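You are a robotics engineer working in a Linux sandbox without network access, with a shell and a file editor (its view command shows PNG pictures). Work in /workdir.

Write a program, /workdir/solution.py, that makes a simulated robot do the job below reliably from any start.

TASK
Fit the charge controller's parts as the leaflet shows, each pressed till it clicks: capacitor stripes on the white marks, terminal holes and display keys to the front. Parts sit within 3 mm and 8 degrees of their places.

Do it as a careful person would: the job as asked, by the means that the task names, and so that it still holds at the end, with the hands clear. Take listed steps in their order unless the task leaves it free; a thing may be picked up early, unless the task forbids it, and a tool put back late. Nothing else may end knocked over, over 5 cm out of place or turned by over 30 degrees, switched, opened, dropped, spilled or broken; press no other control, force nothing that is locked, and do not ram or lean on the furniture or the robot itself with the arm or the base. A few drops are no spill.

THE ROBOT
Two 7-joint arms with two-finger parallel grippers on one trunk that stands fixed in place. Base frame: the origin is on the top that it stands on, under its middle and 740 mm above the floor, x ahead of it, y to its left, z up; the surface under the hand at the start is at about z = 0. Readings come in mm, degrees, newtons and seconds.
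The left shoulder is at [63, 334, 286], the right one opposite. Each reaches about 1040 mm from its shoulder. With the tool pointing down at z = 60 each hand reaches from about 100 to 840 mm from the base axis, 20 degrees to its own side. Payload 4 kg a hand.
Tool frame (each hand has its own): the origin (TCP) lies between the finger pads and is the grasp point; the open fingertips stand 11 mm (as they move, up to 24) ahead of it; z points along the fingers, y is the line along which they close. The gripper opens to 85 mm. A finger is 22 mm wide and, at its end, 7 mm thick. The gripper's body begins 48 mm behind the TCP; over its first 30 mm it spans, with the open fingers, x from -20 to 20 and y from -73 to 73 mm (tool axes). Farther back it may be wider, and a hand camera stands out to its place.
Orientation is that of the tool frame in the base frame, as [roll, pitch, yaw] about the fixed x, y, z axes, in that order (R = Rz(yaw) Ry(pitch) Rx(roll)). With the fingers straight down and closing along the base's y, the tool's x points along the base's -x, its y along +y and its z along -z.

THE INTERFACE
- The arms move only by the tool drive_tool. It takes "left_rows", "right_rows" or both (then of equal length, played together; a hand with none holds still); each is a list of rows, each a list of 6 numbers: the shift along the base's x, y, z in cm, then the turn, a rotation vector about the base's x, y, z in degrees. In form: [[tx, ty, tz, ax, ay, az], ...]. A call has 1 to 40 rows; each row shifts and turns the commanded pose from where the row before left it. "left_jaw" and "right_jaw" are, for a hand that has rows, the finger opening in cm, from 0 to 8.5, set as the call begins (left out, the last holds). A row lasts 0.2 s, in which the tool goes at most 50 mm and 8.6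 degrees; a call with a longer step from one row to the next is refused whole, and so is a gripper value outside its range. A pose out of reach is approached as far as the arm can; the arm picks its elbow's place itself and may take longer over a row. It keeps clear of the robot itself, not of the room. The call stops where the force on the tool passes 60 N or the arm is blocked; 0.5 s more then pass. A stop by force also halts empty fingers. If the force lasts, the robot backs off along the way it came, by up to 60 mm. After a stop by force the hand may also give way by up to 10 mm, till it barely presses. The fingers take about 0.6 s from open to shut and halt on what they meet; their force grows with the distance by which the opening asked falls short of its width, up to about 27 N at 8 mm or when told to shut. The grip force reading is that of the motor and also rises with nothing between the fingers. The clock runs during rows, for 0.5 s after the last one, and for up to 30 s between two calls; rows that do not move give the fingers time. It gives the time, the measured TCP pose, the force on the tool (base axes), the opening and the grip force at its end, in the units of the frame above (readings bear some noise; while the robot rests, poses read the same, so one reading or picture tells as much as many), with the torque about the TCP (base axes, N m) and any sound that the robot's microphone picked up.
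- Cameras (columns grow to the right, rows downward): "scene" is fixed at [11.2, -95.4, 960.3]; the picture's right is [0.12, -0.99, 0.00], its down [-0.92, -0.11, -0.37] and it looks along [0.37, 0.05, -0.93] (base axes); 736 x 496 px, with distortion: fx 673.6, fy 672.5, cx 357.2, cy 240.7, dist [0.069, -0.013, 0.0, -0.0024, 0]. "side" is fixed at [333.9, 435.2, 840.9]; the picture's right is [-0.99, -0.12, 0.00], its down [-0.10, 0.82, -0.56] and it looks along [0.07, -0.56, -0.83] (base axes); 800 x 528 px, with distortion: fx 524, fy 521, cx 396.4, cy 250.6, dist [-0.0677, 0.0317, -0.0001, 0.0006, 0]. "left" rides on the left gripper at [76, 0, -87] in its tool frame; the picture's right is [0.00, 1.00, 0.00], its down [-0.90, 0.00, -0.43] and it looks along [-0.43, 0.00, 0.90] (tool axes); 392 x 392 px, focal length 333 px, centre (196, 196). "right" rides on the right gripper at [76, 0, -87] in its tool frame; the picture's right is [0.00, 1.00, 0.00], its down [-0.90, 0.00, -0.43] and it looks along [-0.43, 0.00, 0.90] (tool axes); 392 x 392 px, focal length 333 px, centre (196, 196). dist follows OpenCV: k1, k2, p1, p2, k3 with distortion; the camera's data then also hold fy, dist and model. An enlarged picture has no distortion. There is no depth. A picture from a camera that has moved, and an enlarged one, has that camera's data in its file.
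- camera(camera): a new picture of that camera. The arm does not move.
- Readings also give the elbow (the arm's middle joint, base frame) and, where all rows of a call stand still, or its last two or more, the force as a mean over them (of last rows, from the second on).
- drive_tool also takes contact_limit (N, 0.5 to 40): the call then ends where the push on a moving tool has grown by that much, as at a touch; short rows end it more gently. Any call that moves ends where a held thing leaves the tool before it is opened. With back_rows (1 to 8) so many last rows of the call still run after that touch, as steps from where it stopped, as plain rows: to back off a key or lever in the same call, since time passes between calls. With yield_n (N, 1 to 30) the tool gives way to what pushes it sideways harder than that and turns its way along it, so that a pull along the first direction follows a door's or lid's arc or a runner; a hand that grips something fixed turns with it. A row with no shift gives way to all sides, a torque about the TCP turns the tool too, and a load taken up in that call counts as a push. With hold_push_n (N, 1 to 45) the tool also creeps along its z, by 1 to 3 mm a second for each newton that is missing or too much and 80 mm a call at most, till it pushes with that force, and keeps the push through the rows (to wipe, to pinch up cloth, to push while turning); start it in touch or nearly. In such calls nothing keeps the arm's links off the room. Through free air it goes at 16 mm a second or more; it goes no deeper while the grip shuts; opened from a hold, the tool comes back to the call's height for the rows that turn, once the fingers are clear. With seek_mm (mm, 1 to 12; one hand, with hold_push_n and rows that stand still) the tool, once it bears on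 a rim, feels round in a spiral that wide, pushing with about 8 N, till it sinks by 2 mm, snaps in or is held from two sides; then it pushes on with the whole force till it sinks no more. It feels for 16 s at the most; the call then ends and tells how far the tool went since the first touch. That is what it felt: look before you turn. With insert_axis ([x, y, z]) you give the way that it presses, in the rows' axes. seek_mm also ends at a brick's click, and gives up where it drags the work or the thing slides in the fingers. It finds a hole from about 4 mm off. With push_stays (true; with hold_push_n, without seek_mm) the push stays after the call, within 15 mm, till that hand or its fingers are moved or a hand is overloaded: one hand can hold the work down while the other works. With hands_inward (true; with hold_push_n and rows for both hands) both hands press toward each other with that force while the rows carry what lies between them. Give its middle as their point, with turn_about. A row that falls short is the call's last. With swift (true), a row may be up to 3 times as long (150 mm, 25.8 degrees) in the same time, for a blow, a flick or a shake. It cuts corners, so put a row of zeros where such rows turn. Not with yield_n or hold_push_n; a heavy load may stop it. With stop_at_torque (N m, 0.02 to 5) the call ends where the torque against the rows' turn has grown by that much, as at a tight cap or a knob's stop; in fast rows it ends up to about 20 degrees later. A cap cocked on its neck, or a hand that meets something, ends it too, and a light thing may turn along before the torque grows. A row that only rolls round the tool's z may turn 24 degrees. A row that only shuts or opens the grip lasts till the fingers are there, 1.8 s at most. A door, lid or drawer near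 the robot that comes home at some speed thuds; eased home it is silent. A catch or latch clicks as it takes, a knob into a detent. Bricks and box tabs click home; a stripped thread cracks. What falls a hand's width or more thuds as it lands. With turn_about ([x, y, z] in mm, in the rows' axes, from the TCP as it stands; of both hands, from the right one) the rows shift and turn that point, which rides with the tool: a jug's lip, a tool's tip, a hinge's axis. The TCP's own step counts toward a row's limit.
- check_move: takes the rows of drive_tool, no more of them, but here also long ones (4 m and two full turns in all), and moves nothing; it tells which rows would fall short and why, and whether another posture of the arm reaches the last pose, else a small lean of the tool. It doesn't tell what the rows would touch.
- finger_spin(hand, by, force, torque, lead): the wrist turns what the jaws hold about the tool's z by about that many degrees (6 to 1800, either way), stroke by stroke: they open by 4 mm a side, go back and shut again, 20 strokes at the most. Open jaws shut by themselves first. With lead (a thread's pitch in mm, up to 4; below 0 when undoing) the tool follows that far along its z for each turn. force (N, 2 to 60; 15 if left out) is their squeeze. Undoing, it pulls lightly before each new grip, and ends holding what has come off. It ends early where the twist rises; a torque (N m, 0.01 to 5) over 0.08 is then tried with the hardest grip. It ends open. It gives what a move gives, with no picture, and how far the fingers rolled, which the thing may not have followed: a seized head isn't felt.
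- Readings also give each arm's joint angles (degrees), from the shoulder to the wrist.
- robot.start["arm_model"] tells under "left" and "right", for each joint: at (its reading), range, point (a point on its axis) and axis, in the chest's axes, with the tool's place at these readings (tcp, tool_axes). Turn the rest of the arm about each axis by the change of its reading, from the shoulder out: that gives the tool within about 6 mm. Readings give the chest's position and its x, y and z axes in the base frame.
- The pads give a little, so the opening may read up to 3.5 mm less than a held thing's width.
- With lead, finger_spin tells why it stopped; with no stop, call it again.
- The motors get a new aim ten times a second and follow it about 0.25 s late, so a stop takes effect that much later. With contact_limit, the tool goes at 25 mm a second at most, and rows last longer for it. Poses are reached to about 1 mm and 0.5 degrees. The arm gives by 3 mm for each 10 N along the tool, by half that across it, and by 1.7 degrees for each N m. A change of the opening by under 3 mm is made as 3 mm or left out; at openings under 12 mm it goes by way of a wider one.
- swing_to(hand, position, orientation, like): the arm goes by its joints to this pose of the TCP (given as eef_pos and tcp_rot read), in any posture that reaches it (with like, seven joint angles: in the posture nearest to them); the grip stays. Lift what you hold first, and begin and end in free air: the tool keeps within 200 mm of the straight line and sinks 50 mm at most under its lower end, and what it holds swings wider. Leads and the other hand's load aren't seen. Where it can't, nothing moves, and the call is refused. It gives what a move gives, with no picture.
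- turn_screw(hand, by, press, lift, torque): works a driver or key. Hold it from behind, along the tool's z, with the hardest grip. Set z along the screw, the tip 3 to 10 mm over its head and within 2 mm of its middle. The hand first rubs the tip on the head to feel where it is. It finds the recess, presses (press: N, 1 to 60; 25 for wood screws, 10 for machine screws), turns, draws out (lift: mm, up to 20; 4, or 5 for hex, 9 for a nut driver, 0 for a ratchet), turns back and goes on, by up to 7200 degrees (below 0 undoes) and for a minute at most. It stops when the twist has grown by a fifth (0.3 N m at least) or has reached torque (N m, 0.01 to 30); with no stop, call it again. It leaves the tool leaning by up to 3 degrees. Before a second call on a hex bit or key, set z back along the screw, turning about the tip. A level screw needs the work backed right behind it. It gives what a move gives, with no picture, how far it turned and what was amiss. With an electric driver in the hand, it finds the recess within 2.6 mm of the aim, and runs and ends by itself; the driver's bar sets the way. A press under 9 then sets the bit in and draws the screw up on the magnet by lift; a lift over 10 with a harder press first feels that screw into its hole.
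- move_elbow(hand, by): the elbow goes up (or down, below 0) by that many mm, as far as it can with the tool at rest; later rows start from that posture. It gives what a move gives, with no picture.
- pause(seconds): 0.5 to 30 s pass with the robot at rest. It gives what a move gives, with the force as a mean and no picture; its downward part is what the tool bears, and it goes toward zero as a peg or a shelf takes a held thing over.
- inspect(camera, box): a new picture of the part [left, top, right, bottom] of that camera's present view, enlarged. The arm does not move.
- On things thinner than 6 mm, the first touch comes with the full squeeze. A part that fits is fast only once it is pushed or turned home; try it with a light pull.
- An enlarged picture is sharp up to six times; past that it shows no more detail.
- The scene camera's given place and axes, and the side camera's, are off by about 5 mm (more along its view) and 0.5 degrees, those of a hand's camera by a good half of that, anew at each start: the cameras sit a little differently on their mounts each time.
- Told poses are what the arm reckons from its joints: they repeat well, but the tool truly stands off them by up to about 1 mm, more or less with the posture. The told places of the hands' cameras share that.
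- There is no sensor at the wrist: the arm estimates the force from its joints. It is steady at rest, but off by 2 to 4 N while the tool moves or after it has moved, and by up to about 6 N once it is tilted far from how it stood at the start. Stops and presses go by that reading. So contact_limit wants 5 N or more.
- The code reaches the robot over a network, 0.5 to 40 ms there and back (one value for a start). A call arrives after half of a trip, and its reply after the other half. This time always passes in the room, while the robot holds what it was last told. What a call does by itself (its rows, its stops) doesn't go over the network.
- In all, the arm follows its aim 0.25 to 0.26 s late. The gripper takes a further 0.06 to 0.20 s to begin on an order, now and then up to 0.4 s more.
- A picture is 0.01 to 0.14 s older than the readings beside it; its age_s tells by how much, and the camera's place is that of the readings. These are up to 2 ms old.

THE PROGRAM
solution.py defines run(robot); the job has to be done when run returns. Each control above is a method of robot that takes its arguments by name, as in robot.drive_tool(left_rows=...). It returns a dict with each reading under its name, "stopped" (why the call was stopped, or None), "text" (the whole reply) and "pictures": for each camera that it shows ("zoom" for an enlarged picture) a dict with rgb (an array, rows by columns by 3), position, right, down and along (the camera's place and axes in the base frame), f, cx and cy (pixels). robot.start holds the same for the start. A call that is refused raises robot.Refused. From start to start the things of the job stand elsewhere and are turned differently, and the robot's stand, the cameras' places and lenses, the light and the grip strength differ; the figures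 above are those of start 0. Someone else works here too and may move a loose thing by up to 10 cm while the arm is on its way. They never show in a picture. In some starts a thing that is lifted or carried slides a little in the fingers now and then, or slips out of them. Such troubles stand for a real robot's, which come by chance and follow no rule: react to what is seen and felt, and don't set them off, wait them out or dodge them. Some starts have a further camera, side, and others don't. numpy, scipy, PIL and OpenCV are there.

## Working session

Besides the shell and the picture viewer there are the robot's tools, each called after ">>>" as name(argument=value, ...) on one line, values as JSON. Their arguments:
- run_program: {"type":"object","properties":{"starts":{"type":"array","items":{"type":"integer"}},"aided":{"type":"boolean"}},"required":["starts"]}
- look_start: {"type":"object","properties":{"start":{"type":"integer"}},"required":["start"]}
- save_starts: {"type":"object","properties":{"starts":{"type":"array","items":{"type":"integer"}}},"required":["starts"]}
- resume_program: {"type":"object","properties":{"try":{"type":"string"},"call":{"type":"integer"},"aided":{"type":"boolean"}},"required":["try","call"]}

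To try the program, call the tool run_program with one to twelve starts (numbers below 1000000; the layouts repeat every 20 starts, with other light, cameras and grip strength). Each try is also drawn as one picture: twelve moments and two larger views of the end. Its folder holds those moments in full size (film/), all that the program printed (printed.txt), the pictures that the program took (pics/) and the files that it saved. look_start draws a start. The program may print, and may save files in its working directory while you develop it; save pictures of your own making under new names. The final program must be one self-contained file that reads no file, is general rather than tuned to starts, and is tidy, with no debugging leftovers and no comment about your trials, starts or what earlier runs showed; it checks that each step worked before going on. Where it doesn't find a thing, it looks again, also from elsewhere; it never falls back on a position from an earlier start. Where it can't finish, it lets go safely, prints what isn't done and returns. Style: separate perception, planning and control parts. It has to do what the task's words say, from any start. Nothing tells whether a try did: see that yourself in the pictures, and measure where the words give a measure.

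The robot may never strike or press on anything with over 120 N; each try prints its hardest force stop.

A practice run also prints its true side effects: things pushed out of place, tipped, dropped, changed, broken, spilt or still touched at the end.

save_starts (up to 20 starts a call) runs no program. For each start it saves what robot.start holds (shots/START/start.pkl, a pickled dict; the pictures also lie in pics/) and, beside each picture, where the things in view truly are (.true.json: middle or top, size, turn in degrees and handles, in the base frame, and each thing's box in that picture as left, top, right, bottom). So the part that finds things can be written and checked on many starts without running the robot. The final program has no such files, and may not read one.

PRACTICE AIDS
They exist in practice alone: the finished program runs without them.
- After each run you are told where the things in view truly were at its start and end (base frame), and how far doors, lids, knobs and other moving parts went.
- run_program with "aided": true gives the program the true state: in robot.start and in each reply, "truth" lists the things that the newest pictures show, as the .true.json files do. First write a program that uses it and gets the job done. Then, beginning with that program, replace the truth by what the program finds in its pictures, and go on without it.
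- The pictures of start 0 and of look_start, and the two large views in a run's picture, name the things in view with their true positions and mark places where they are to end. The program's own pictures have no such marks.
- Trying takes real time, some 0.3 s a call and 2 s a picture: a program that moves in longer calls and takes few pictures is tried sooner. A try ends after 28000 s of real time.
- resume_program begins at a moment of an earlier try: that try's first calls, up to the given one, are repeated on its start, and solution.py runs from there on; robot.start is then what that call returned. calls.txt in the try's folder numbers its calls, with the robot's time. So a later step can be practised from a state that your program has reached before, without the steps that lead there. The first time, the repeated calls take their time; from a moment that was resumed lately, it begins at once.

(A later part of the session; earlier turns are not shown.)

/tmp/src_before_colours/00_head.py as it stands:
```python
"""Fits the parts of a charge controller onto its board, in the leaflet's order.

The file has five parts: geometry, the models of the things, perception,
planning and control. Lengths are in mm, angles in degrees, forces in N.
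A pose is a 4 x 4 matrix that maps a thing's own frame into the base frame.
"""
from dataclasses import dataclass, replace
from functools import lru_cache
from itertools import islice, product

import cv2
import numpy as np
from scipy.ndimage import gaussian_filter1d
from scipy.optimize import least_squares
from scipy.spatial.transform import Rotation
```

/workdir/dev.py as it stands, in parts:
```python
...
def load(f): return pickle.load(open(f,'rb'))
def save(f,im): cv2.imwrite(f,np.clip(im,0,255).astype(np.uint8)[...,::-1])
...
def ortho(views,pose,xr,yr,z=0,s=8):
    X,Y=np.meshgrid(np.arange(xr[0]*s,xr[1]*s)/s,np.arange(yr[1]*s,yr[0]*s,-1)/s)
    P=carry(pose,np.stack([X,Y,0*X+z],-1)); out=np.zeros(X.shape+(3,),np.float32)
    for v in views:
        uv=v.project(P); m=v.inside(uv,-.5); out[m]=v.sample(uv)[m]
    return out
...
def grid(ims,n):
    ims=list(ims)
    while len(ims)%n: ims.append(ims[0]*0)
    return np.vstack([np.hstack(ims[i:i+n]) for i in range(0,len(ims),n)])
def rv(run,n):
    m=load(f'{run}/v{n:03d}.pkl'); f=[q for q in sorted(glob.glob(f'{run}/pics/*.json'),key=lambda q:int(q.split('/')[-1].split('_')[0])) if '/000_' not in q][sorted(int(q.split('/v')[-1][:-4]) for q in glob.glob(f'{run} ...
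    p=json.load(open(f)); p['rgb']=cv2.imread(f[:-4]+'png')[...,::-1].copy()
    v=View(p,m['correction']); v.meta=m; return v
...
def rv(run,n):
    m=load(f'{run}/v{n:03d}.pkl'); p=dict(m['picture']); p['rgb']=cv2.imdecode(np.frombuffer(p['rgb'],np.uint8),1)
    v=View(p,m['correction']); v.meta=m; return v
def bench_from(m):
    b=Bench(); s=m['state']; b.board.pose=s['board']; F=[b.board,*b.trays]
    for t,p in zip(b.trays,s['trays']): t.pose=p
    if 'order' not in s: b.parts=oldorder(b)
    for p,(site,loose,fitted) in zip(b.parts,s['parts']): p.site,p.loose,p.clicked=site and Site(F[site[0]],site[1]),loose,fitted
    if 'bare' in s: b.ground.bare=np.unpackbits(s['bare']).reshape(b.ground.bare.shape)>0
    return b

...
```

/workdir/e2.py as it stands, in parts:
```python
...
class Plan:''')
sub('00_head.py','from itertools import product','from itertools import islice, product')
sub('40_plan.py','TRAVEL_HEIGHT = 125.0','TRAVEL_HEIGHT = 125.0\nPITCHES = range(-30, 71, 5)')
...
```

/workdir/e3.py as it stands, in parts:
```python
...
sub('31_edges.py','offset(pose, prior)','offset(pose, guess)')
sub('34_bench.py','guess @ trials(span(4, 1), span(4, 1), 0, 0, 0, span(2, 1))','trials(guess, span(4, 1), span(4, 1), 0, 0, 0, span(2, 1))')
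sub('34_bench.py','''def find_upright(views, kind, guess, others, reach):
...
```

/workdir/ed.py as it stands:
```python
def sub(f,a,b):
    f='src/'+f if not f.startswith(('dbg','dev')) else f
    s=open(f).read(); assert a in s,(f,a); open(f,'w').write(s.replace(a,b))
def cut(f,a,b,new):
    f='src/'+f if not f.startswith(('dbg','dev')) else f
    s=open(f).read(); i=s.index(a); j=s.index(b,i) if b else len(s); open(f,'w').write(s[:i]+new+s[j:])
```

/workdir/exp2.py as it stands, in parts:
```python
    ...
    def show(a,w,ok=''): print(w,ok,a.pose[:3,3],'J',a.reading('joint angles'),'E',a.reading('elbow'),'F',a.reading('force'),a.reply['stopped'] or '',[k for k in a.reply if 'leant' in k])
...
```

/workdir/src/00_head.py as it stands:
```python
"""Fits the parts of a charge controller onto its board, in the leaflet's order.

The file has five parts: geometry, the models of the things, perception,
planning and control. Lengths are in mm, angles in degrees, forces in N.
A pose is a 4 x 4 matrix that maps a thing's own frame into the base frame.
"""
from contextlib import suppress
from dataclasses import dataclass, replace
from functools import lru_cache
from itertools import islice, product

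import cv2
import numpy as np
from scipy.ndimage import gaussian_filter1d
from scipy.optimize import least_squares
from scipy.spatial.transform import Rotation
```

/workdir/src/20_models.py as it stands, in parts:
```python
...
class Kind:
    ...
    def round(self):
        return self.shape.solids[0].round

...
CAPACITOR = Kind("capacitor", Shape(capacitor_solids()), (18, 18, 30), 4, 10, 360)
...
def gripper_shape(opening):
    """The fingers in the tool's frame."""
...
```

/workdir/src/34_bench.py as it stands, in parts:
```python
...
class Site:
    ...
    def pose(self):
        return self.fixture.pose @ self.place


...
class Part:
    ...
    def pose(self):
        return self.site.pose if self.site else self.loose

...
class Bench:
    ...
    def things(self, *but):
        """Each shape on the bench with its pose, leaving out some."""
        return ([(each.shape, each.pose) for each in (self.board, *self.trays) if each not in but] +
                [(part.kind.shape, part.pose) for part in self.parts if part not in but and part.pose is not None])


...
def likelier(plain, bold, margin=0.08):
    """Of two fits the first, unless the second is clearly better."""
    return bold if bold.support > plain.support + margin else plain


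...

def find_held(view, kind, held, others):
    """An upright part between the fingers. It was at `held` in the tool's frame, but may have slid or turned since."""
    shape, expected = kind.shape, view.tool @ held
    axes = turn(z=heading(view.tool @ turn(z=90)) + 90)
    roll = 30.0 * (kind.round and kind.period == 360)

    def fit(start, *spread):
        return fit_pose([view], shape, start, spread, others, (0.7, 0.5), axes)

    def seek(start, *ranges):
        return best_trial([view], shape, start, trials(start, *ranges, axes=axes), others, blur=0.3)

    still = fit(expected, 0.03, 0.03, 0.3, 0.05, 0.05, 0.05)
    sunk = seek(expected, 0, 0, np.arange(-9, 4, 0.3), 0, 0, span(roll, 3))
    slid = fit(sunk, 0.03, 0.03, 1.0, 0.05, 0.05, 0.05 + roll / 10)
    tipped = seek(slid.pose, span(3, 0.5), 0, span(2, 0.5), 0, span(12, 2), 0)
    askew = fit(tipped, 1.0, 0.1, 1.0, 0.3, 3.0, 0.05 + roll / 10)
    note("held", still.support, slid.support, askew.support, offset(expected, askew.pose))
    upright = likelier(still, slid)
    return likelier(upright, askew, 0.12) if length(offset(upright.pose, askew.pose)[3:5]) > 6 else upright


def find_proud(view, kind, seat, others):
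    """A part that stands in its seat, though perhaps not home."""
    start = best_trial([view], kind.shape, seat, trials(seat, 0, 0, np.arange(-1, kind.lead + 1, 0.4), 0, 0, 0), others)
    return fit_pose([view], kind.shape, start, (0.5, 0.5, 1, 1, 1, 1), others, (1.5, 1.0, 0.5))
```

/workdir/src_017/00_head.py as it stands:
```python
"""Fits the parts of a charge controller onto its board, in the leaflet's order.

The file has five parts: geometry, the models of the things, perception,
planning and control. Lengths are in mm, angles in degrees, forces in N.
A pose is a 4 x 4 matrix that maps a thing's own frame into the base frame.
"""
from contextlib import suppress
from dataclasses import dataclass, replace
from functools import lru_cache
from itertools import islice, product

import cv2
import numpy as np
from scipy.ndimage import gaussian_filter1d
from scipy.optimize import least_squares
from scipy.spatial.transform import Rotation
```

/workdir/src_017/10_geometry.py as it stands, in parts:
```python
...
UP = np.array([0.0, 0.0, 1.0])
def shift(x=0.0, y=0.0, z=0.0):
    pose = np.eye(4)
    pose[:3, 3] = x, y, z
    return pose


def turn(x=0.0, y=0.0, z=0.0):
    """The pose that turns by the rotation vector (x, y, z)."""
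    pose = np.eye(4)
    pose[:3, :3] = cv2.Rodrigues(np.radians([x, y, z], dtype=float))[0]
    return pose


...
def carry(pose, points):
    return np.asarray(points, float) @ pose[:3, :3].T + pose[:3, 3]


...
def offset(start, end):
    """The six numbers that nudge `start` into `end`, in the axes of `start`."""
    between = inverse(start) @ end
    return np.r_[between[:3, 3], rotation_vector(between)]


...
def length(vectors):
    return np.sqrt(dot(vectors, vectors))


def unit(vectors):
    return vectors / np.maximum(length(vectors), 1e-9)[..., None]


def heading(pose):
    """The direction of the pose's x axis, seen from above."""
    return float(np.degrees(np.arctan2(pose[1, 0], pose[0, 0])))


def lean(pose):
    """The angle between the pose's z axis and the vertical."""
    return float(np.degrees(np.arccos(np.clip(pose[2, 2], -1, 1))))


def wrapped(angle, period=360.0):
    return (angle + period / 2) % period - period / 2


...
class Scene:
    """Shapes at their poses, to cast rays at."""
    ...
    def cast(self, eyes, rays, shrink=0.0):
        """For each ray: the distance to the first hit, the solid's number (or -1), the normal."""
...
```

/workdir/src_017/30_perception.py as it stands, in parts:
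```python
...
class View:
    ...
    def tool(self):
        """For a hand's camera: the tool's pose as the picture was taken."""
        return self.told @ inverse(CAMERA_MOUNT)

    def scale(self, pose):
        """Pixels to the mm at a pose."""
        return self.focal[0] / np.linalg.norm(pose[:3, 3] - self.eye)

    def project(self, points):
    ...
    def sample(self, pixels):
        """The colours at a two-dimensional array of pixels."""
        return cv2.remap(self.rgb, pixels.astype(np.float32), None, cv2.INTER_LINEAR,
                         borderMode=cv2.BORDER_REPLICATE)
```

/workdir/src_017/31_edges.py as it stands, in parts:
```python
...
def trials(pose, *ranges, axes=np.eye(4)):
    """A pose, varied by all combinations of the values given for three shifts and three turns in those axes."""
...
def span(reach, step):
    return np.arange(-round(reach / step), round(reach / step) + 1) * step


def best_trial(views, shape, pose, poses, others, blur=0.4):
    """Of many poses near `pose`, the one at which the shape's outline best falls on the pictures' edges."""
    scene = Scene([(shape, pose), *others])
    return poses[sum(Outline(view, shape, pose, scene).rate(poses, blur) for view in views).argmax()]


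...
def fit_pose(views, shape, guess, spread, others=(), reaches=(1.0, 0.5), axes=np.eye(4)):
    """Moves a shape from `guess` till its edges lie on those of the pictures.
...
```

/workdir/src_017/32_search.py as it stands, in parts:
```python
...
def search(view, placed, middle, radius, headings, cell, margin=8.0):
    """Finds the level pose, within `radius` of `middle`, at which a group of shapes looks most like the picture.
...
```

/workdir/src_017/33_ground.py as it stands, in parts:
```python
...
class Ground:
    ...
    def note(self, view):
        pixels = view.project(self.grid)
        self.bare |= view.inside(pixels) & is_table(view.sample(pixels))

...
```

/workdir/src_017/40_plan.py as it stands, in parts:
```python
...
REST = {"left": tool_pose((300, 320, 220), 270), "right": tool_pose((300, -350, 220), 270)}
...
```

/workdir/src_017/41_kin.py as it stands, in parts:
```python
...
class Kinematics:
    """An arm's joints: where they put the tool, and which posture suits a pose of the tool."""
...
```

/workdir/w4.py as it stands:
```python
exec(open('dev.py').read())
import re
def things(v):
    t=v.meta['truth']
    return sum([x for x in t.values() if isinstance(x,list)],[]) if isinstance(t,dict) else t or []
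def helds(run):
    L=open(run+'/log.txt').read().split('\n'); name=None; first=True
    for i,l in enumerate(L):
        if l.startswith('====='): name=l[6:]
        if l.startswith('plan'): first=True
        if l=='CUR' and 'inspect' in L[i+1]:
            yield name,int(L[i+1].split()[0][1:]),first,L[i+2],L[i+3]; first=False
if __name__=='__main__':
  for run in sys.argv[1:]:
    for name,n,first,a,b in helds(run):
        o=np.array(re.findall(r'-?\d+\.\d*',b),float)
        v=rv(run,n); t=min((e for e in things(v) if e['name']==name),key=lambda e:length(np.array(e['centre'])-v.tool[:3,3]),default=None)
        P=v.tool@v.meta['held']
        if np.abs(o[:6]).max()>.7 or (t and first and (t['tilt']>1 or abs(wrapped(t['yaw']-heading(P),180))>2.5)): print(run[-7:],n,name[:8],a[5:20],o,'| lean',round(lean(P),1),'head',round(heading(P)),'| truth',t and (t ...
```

View /workdir/pics/a.png

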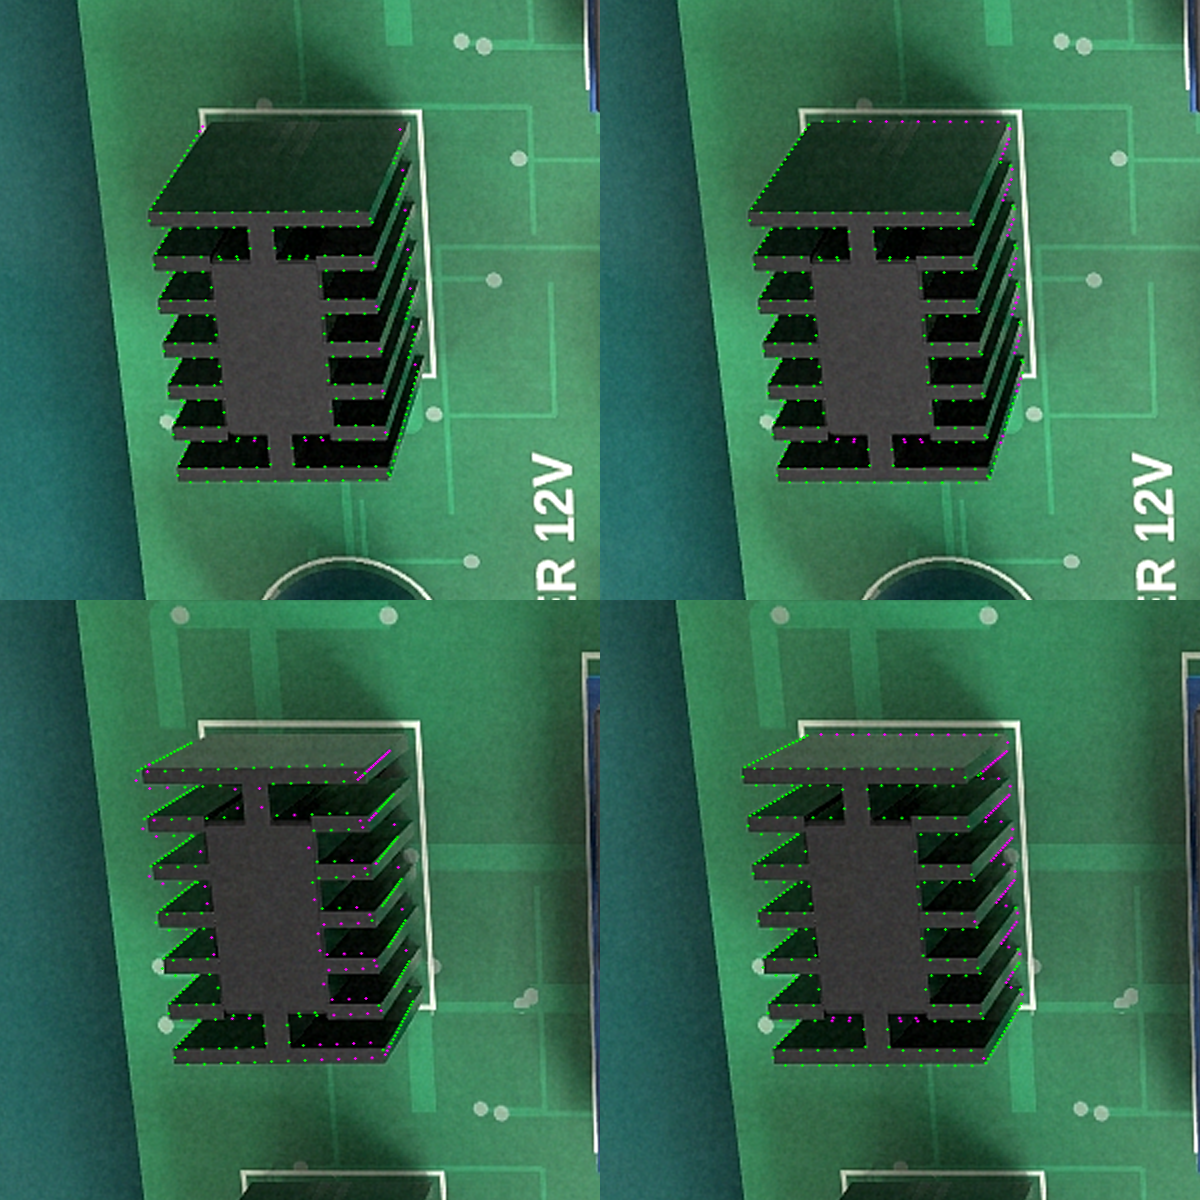

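```bash
cd /workdir && python3 - <<'E'
from ed import *
cut('34_bench.py','''    start = best_trial([view], kind.shape, seat, trials(seat, 0, 0, np.arange(-1''',None,'''    proud = best_trial([view], kind.shape, seat, trials(seat, 0, 0, np.arange(0, kind.lead + 1, 0.4), 0, 0, 0), others)
    return likelier(*(fit_pose([view], kind.shape, start, (0.15, 0.15, 0.2, 0.1, 0.1, 0.1), others) for start in (seat, proud)))
''')
E
cat > x1.py <<'E'
exec(open('dev.py').read())
for run in sorted(glob.glob('runs/017_start5[2356]')):
  L=open(run+'/log.txt').read().split('\n')
  ns=[int(L[i-1].split()[0][1:]) for i,l in enumerate(L) if l.startswith('review')][:16]
  out=[];neg=[]
  for i,n in enumerate(ns):
    v=rv(run,n); b=bench_from(v.meta)
    p=b.parts[i]
    if p.pose is None: continue
    others=b.things(p)+[(gripper_shape(v.meta['opening']),v.tool)]
    f=find_proud(v,p.kind,p.pose,others); o=offset(p.pose,f.pose)
    out.append(f'{f.support:.2f}/{length(o[:2]):.1f}/{o[2]:.1f}')
    f=find_proud(v,p.kind,shift(z=-3)@p.pose,others); o=offset(shift(z=-3)@p.pose,f.pose)
    g=find_proud(v,p.kind,p.pose@turn(z=180),others)
    neg.append(f'{o[2]:.1f}|{g.support:.2f}')
  print(*out); print('   ',*neg)
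E
python3 x1.py
```

```text
0.94/0.1/0.0 0.82/0.5/-0.3 0.79/0.1/-0.0 0.87/0.3/0.0 0.92/0.2/0.3 0.76/0.2/0.2 0.77/0.1/0.2 0.80/0.1/-0.1 0.97/0.1/-0.0 0.94/0.1/0.0 0.75/0.1/-0.1 0.73/0.1/-0.1 0.64/0.1/-0.1 0.81/0.0/0.0 0.82/0.0/-0.0 0.82/0.0/-0.1
    2.6|0.94 0.1|0.82 0.4|0.79 4.3|0.36 3.5|0.85 3.5|0.71 3.0|0.55 0.3|0.80 2.9|0.80 2.9|0.84 3.1|0.75 2.5|0.73 0.4|0.64 2.9|0.53 2.9|0.56 2.8|0.51
0.93/0.1/0.1 0.76/0.4/-0.2 0.78/0.0/-0.0 0.81/0.3/0.1 0.87/0.2/0.3 0.72/0.1/0.2 0.75/0.1/0.2 0.78/0.1/-0.0 0.98/0.1/-0.1 0.91/0.1/0.0 0.79/0.2/-0.1 0.70/0.1/-0.0 0.62/0.0/-0.0 0.81/0.1/0.0 0.78/0.1/0.0 0.75/0.1/-0.0
    2.9|0.93 1.2|0.76 0.4|0.78 4.6|0.33 3.5|0.82 3.1|0.66 3.3|0.52 0.3|0.78 2.8|0.80 2.9|0.81 2.3|0.79 2.8|0.70 0.4|0.62 3.1|0.54 3.1|0.55 2.9|0.48
0.92/0.1/-0.1 0.91/0.5/-0.3 0.78/0.0/-0.1 0.85/0.4/0.0 0.87/0.2/0.2 0.75/0.2/0.2 0.77/0.1/0.2 0.80/0.0/-0.1 1.00/0.2/-0.1 0.93/0.1/0.0 0.80/0.2/-0.1 0.72/0.1/0.0 0.65/0.1/-0.0 0.84/0.1/0.0 0.85/0.1/0.0 0.85/0.1/0.0
    2.5|0.92 1.2|0.91 0.4|0.78 4.6|0.37 3.4|0.80 3.3|0.61 3.3|0.54 0.3|0.80 2.8|0.82 2.9|0.83 3.4|0.80 3.1|0.72 0.4|0.65 3.0|0.54 2.9|0.58 2.9|0.51
0.94/0.4/0.3 0.88/0.5/-0.3 0.78/0.0/-0.0 0.83/0.3/-0.0 0.91/0.2/0.3 0.72/0.1/0.2 0.74/0.1/0.2 0.78/0.0/-0.1 1.00/0.1/-0.0 0.95/0.1/0.0 0.79/0.1/-0.1 0.69/0.0/-0.0 0.62/0.0/-0.1 0.81/0.1/0.0 0.80/0.1/0.0 0.81/0.0/-0.0
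    4.0|0.94 0.9|0.88 0.4|0.78 3.9|0.32 3.5|0.84 3.5|0.67 3.5|0.68 0.2|0.78 2.9|0.82 2.9|0.82 2.3|0.79 2.9|0.69 0.4|0.62 2.9|0.53 3.1|0.55 2.8|0.50
```

```bash
cd /workdir && cat > x2.py <<'E'
exec(open('w4.py').read().split("if __name__")[0])
ims=[]
for run,n in (('017_start57',397),('017_start57',403),('015_start27',415),('015_start27',439),('015_start34',431),('017_start52',371)):
    run='runs/'+run
    if run.endswith('52'): n=[h[1] for h in helds(run) if h[0]=='capacitor'][0]
    v=rv(run,n); P=v.tool@v.meta['held']
    t=min((e for e in things(v) if e['name']=='capacitor'),key=lambda e:length(np.array(e['centre'])-v.tool[:3,3]))
    print(run,n,heading(P),t['yaw'],v.scale(P))
    ims.append(np.vstack([cv2.resize(np.clip(v.rgb*1.2,0,255),(330,330),interpolation=cv2.INTER_CUBIC),np.clip(1.2*ortho([v],P,(-11,11),(-11,11),30,15),0,255)]))
save('pics/a.png',grid(ims,6))
E
python3 x2.py
```

```text
runs/017_start57 397 -89.54692729947318 -101.0 5.93234787548519
runs/017_start57 403 -89.51798447881788 -104.0 5.971912004390153
runs/015_start27 415 -89.7808518055973 -108.0 5.884892509543475
runs/015_start27 439 -90.03267085374868 -102.0 5.899558861842279
runs/015_start34 431 -90.04234146266482 -70.0 5.909821330236258
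runs/017_start52 327 -89.55945611423589 -90.0 5.89039774690353
```

View /workdir/pics/a.png

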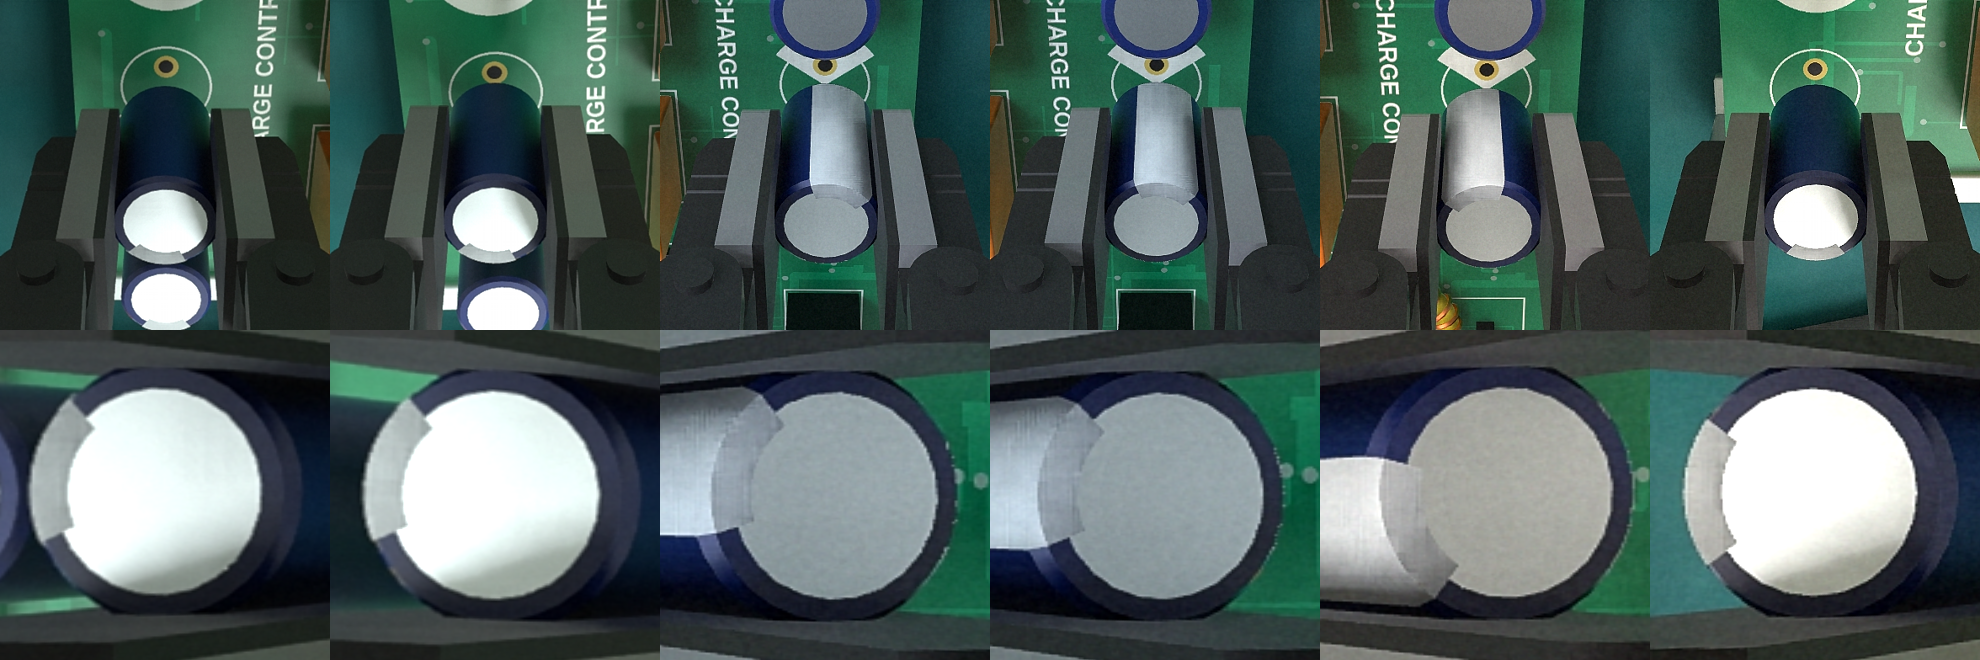

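```bash
cd /workdir && python3 - <<'E'
from ed import *
cut('34_bench.py','def find_held(','def find_proud','''def stripe_roll(view, pose, others):
    """How far an upright capacitor is turned from that pose, by the stripe on its rim; 0 if that doesn't show."""
    angles = np.arange(-180, 180)
    radial = -np.c_[np.cos(np.radians(angles)), np.sin(np.radians(angles)), np.zeros(360)]
    rim = carry(pose, np.multiply.outer((7.3, 7.7, 8.1), radial) + CAPACITOR.size[2] * UP)
    tones = view.sample(view.project(rim)).mean(axis=2).min(axis=0)
    seen = Scene(others).cast(view.eye, unit(rim[1] - view.eye))[0] > length(rim[1] - view.eye)
    dark, light = np.percentile(tones * seen, (50, 90))
    bright = np.clip((tones - dark) / max(light - dark, 1) - 0.45, -0.25, 0.25) * seen
    scores = uniform_filter1d(bright, 73, mode="wrap") - 1e-4 * np.abs(angles)
    return angles[scores.argmax()] if light > 1.5 * dark + 8 and scores.max() > 0.1 else 0


def find_slid(view, kind, expected, others):
    """An upright part between the fingers, which may have slid or tipped in them."""
    axes = turn(z=heading(view.tool @ turn(z=90)) + 90)

    def fit(start, *spread):
        return fit_pose([view], kind.shape, start, spread, others, (0.7, 0.5), axes)

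    def seek(start, *ranges):
        return best_trial([view], kind.shape, start, trials(start, *ranges, axes=axes), others, blur=0.3)

    still = fit(expected, 0.03, 0.03, 0.3, 0.05, 0.05, 0.05)
    slid = fit(seek(expected, 0, 0, np.arange(-9, 4, 0.3), 0, 0, 0), 0.03, 0.03, 1.0, 0.05, 0.05, 0.05)
    askew = fit(seek(slid.pose, span(3, 0.5), 0, span(2, 0.5), 0, span(12, 2), 0), 1.0, 0.1, 1.0, 0.3, 3.0, 0.05)
    note("held", still.support, slid.support, askew.support, offset(expected, askew.pose))
    upright = likelier(still, slid)
    return likelier(upright, askew, 0.12) if length(offset(upright.pose, askew.pose)[3:5]) > 6 else upright


def find_held(view, kind, held, others):
    """A part that was at `held` in the tool's frame. A capacitor may also have rolled."""
    fit = find_slid(view, kind, view.tool @ held, others)
    roll = stripe_roll(view, fit.pose, others) if kind is CAPACITOR else 0
    return find_slid(view, kind, view.tool @ held @ turn(z=roll), others) if abs(roll) > 2 else fit


''')
sub('00_head.py','from scipy.ndimage import gaussian_filter1d','from scipy.ndimage import gaussian_filter1d, uniform_filter1d')
E
cat > x2.py <<'E'
exec(open('w4.py').read().split("if __name__")[0])
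for run in sorted(glob.glob('runs/01[57]_*')):
  out=[]
  for name,n,first,a,b in helds(run):
    if name!='capacitor': continue
    v=rv(run,n); P=v.tool@v.meta['held']
    ts=[e for e in things(v) if e['name']=='capacitor']
    if not ts or lean(P)>10: continue
    t=min(ts,key=lambda e:length(np.array(e['centre'])-v.tool[:3,3]))
    others=[(gripper_shape(v.meta['opening']),v.tool)]
    try: others=bench_from(v.meta).things()+others
    except Exception: pass
    others=[o for o in others if o[0] is not CAPACITOR.shape or length(o[1][:3,3]-P[:3,3])>15]
    f=find_held(v,CAPACITOR,v.meta['held'],others)
    out.append(f"{wrapped(t['yaw']-heading(P)):.0f}:{wrapped(t['yaw']-heading(f.pose)):.0f}({offset(P,f.pose)[2]:.1f},{f.support:.2f})")
  print(run[-11:],*out)
E
python3 x2.py
```

```text
015_start27 -0:-0(1.5,0.55) 0:-0(0.1,0.79) -18:-0(0.4,0.78) -12:0(0.1,0.80)
015_start28 -0:-0(-0.1,0.69) 0:0(-0.1,0.72) 0:0(0.3,0.78)
015_start29 0:0(0.2,0.68) -0:-0(0.0,0.71) -0:-0(0.3,0.76)
015_start30 -0:-0(0.5,0.69) -0:-0(0.1,0.79) 0:0(0.3,0.79)
015_start31 -0:-0(0.1,0.64) -1:-1(0.2,0.71) -1:-1(0.0,0.71) 0:0(0.2,0.78)
015_start32 -0:-0(0.0,0.66) -1:-1(0.1,0.68) -1:-1(0.3,0.76)
015_start33 -1:-1(-0.1,0.53) 0:0(-0.1,0.68) 0:0(0.3,0.85)
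015_start34 -0:-0(0.2,0.61) 20:1(1.6,0.80) 20:1(0.0,0.81) 20:1(-0.0,0.79) 20:1(-0.0,0.80) 20:1(-0.0,0.80) 20:1(-0.0,0.80) 19:-1(0.1,0.79) 19:-1(-0.0,0.79)
015_start35 -0:-0(0.3,0.68) -0:-0(0.1,0.79) -0:-0(0.3,0.80)
/015_start5 0:-3(0.3,0.66) -1:-1(-2.4,0.77)
017_start52 -0:-0(-0.0,0.71) -1:-1(0.1,0.68) -0:-0(0.2,0.75)
017_start53 0:0(0.1,0.59) -1:-1(0.3,0.65) -0:-0(0.0,0.62) -0:-0(0.4,0.77)
017_start54
017_start55 -0:-0(0.3,0.64) -0:0(0.2,0.80) -0:-0(0.4,0.81)
017_start56 -0:-0(0.3,0.64) -0:-0(0.1,0.65) -0:-0(0.2,0.75)
017_start57 -0:-0(0.1,0.60) -11:-0(0.3,0.68) -14:-2(0.0,0.77) -14:-2(-0.0,0.70) -15:-2(0.0,0.75) -15:-3(0.0,0.76) -14:-2(0.0,0.75) -15:-3(0.0,0.74) -14:-2(-0.1,0.63) -14:-2(0.1,0.73) -14:-2(0.0,0.73) -15:-3(0.0,0.74) -2:-2(0.3,0.63) 1:1(-0.0,0.79) 1:1(-0.0,0.75) 1:1(0.0,0.80) 1:1(0.0,0.80) 1:1(-0.0,0.79) 0:0(0.0,0.81)
```

```bash
cd /workdir && python3 - <<'E'
import json,glob
for i in range(20):
    t=json.load(open(glob.glob(f'shots/{i}/pics/*scene.true.json')[0] if glob.glob(f'shots/{i}/pics/*scene.true.json') else glob.glob(f'shots/{i}/*scene*.true.json')[0]))
    if isinstance(t,dict): t=sum([x for x in t.values() if isinstance(x,list)],[])
    skip=('fuse','capac','relay','termin','heat','choke','knob','buzzer','display')
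    print(i,' | '.join(f"{e['name'][:9]} {e.get('centre') or e.get('top')} {e.get('size') if i<1 or not any(w in e['name'] for w in('tray','board','leaf')) else ''} {e.get('yaw')}".replace(', ',',').replace('.0','') for e in t if not any(s in e['name'] for s in skip)))
E
```

```text
0 
1 
2 
3 
4 
5 
6 
7 
8 
9 
10 
11 
12 
13 
14 
15 
16 
17 
18 
19 
```

View /workdir/start0/pics/000_side.png

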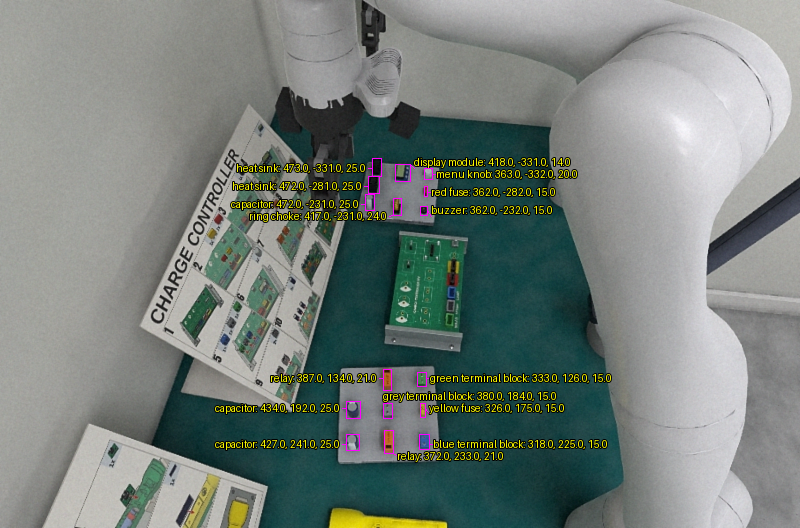

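```bash
cd /workdir && cat > x3.py <<'E'
exec(open('dev.py').read())
import re
def stray(K,a,b):
    P=np.array([K.pose(a+(b-a)*s)[:3,3] for s in np.linspace(0,1,9)]); d=(P[-1]-P[0])[:2]; q=(P-P[0])[:,:2]
    t=np.clip(q@d/max(d@d,1e-6),0,1); off=q-t[:,None]*d
    return length(off).max(), min(P[0,2],P[-1,2])-P[:,2].min(), P[:,0].max()-max(P[0,0],P[-1,0])
for run in sorted(glob.glob('runs/017_*')):
    s=load(f"shots/{int(run[-2:])%20}/start.pkl"); K={k[0]:Kinematics(s['arm_model'][k],np.array(s['chest position'])) for k in REST}
    last={};R=[]
    for l in open(run+'/log.txt'):
        if 'SWING' in l:
            w=l.split(); q=np.array(re.search(r'got \[([^\]]*)\]',l).group(1).split(),float); h=w[2]
            if h in last: R.append((*stray(K[h],last[h],q),int(w[0][1:])))
            last[h]=q
    R=np.array(R); print(run[-2:],len(R),'stray>',[(t,int((R[:,0]>t).sum())) for t in (30,40,60,100)],'fwd>',[(t,int((R[:,2]>t).sum())) for t in (15,30,60)],R[R[:,0]>90].round().astype(int).tolist())
E
python3 x3.py; grep -n "72\.\|stopped on" runs/017_start57/log.txt | grep -i "swing\|TROUBLE" | cut -c1-330 | tail -5
```

```text
52 80 stray> [(30, 19), (40, 12), (60, 6), (100, 0)] fwd> [(15, 15), (30, 9), (60, 1)] []
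53 69 stray> [(30, 20), (40, 11), (60, 5), (100, 0)] fwd> [(15, 14), (30, 9), (60, 2)] []
54 128 stray> [(30, 38), (40, 18), (60, 12), (100, 2)] fwd> [(15, 22), (30, 16), (60, 4)] [[185, 0, 183, 138], [114, 0, 67, 251]]
55 81 stray> [(30, 20), (40, 12), (60, 6), (100, 0)] fwd> [(15, 13), (30, 9), (60, 2)] []
56 81 stray> [(30, 16), (40, 12), (60, 6), (100, 0)] fwd> [(15, 17), (30, 9), (60, 1)] []
57 105 stray> [(30, 30), (40, 20), (60, 11), (100, 0)] fwd> [(15, 21), (30, 11), (60, 3)] []
970:   #563 976.8 r [197.1, -45.8, 126.8] [-173.2, 20.2, 72.0] F[1.7, 0.5, 2.4] op 17.9/33.4 E-148.1 SWING to [197.1 -45.7 126.7] like [ 62.  31.   0. 106.  -3.  63.  11.] got [ 59.  31.  -3. 107.  -2.  63.  10.] E[175.0, -148.1, 647.0]  
1003:   #589 1047.4 r [208.1, -15.7, 126.3] [-179.8, 25.0, 70.1] F[1.7, -1.4, 1.6] op 85.1/0.1 E-104.9 SWING to [208.3 -15.6 126.7] like [66. 37. -0. 96.  2. 72.  3.] got [65. 37. -1. 97.  2. 71.  3.] E[170.1, -104.9, 624.0]  
1015:   #599 1066.8 r [455.7, 178.1, 126.0] [-179.8, -64.5, -12.8] F[-4.1, -0.1, 0.3] op 17.5/33.2 E28.1 SWING to [455.2 177.9 126.8] like [  78.   62.   -0.   75.   71.   72. -134.] got [  78.   61.   -0.   76.   72.   72. -134.] E[145.0, 28.1, 489.9]  
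1107:TROUBLE the arm was stopped on its way
1109:TROUBLE the arm was stopped on its way
```

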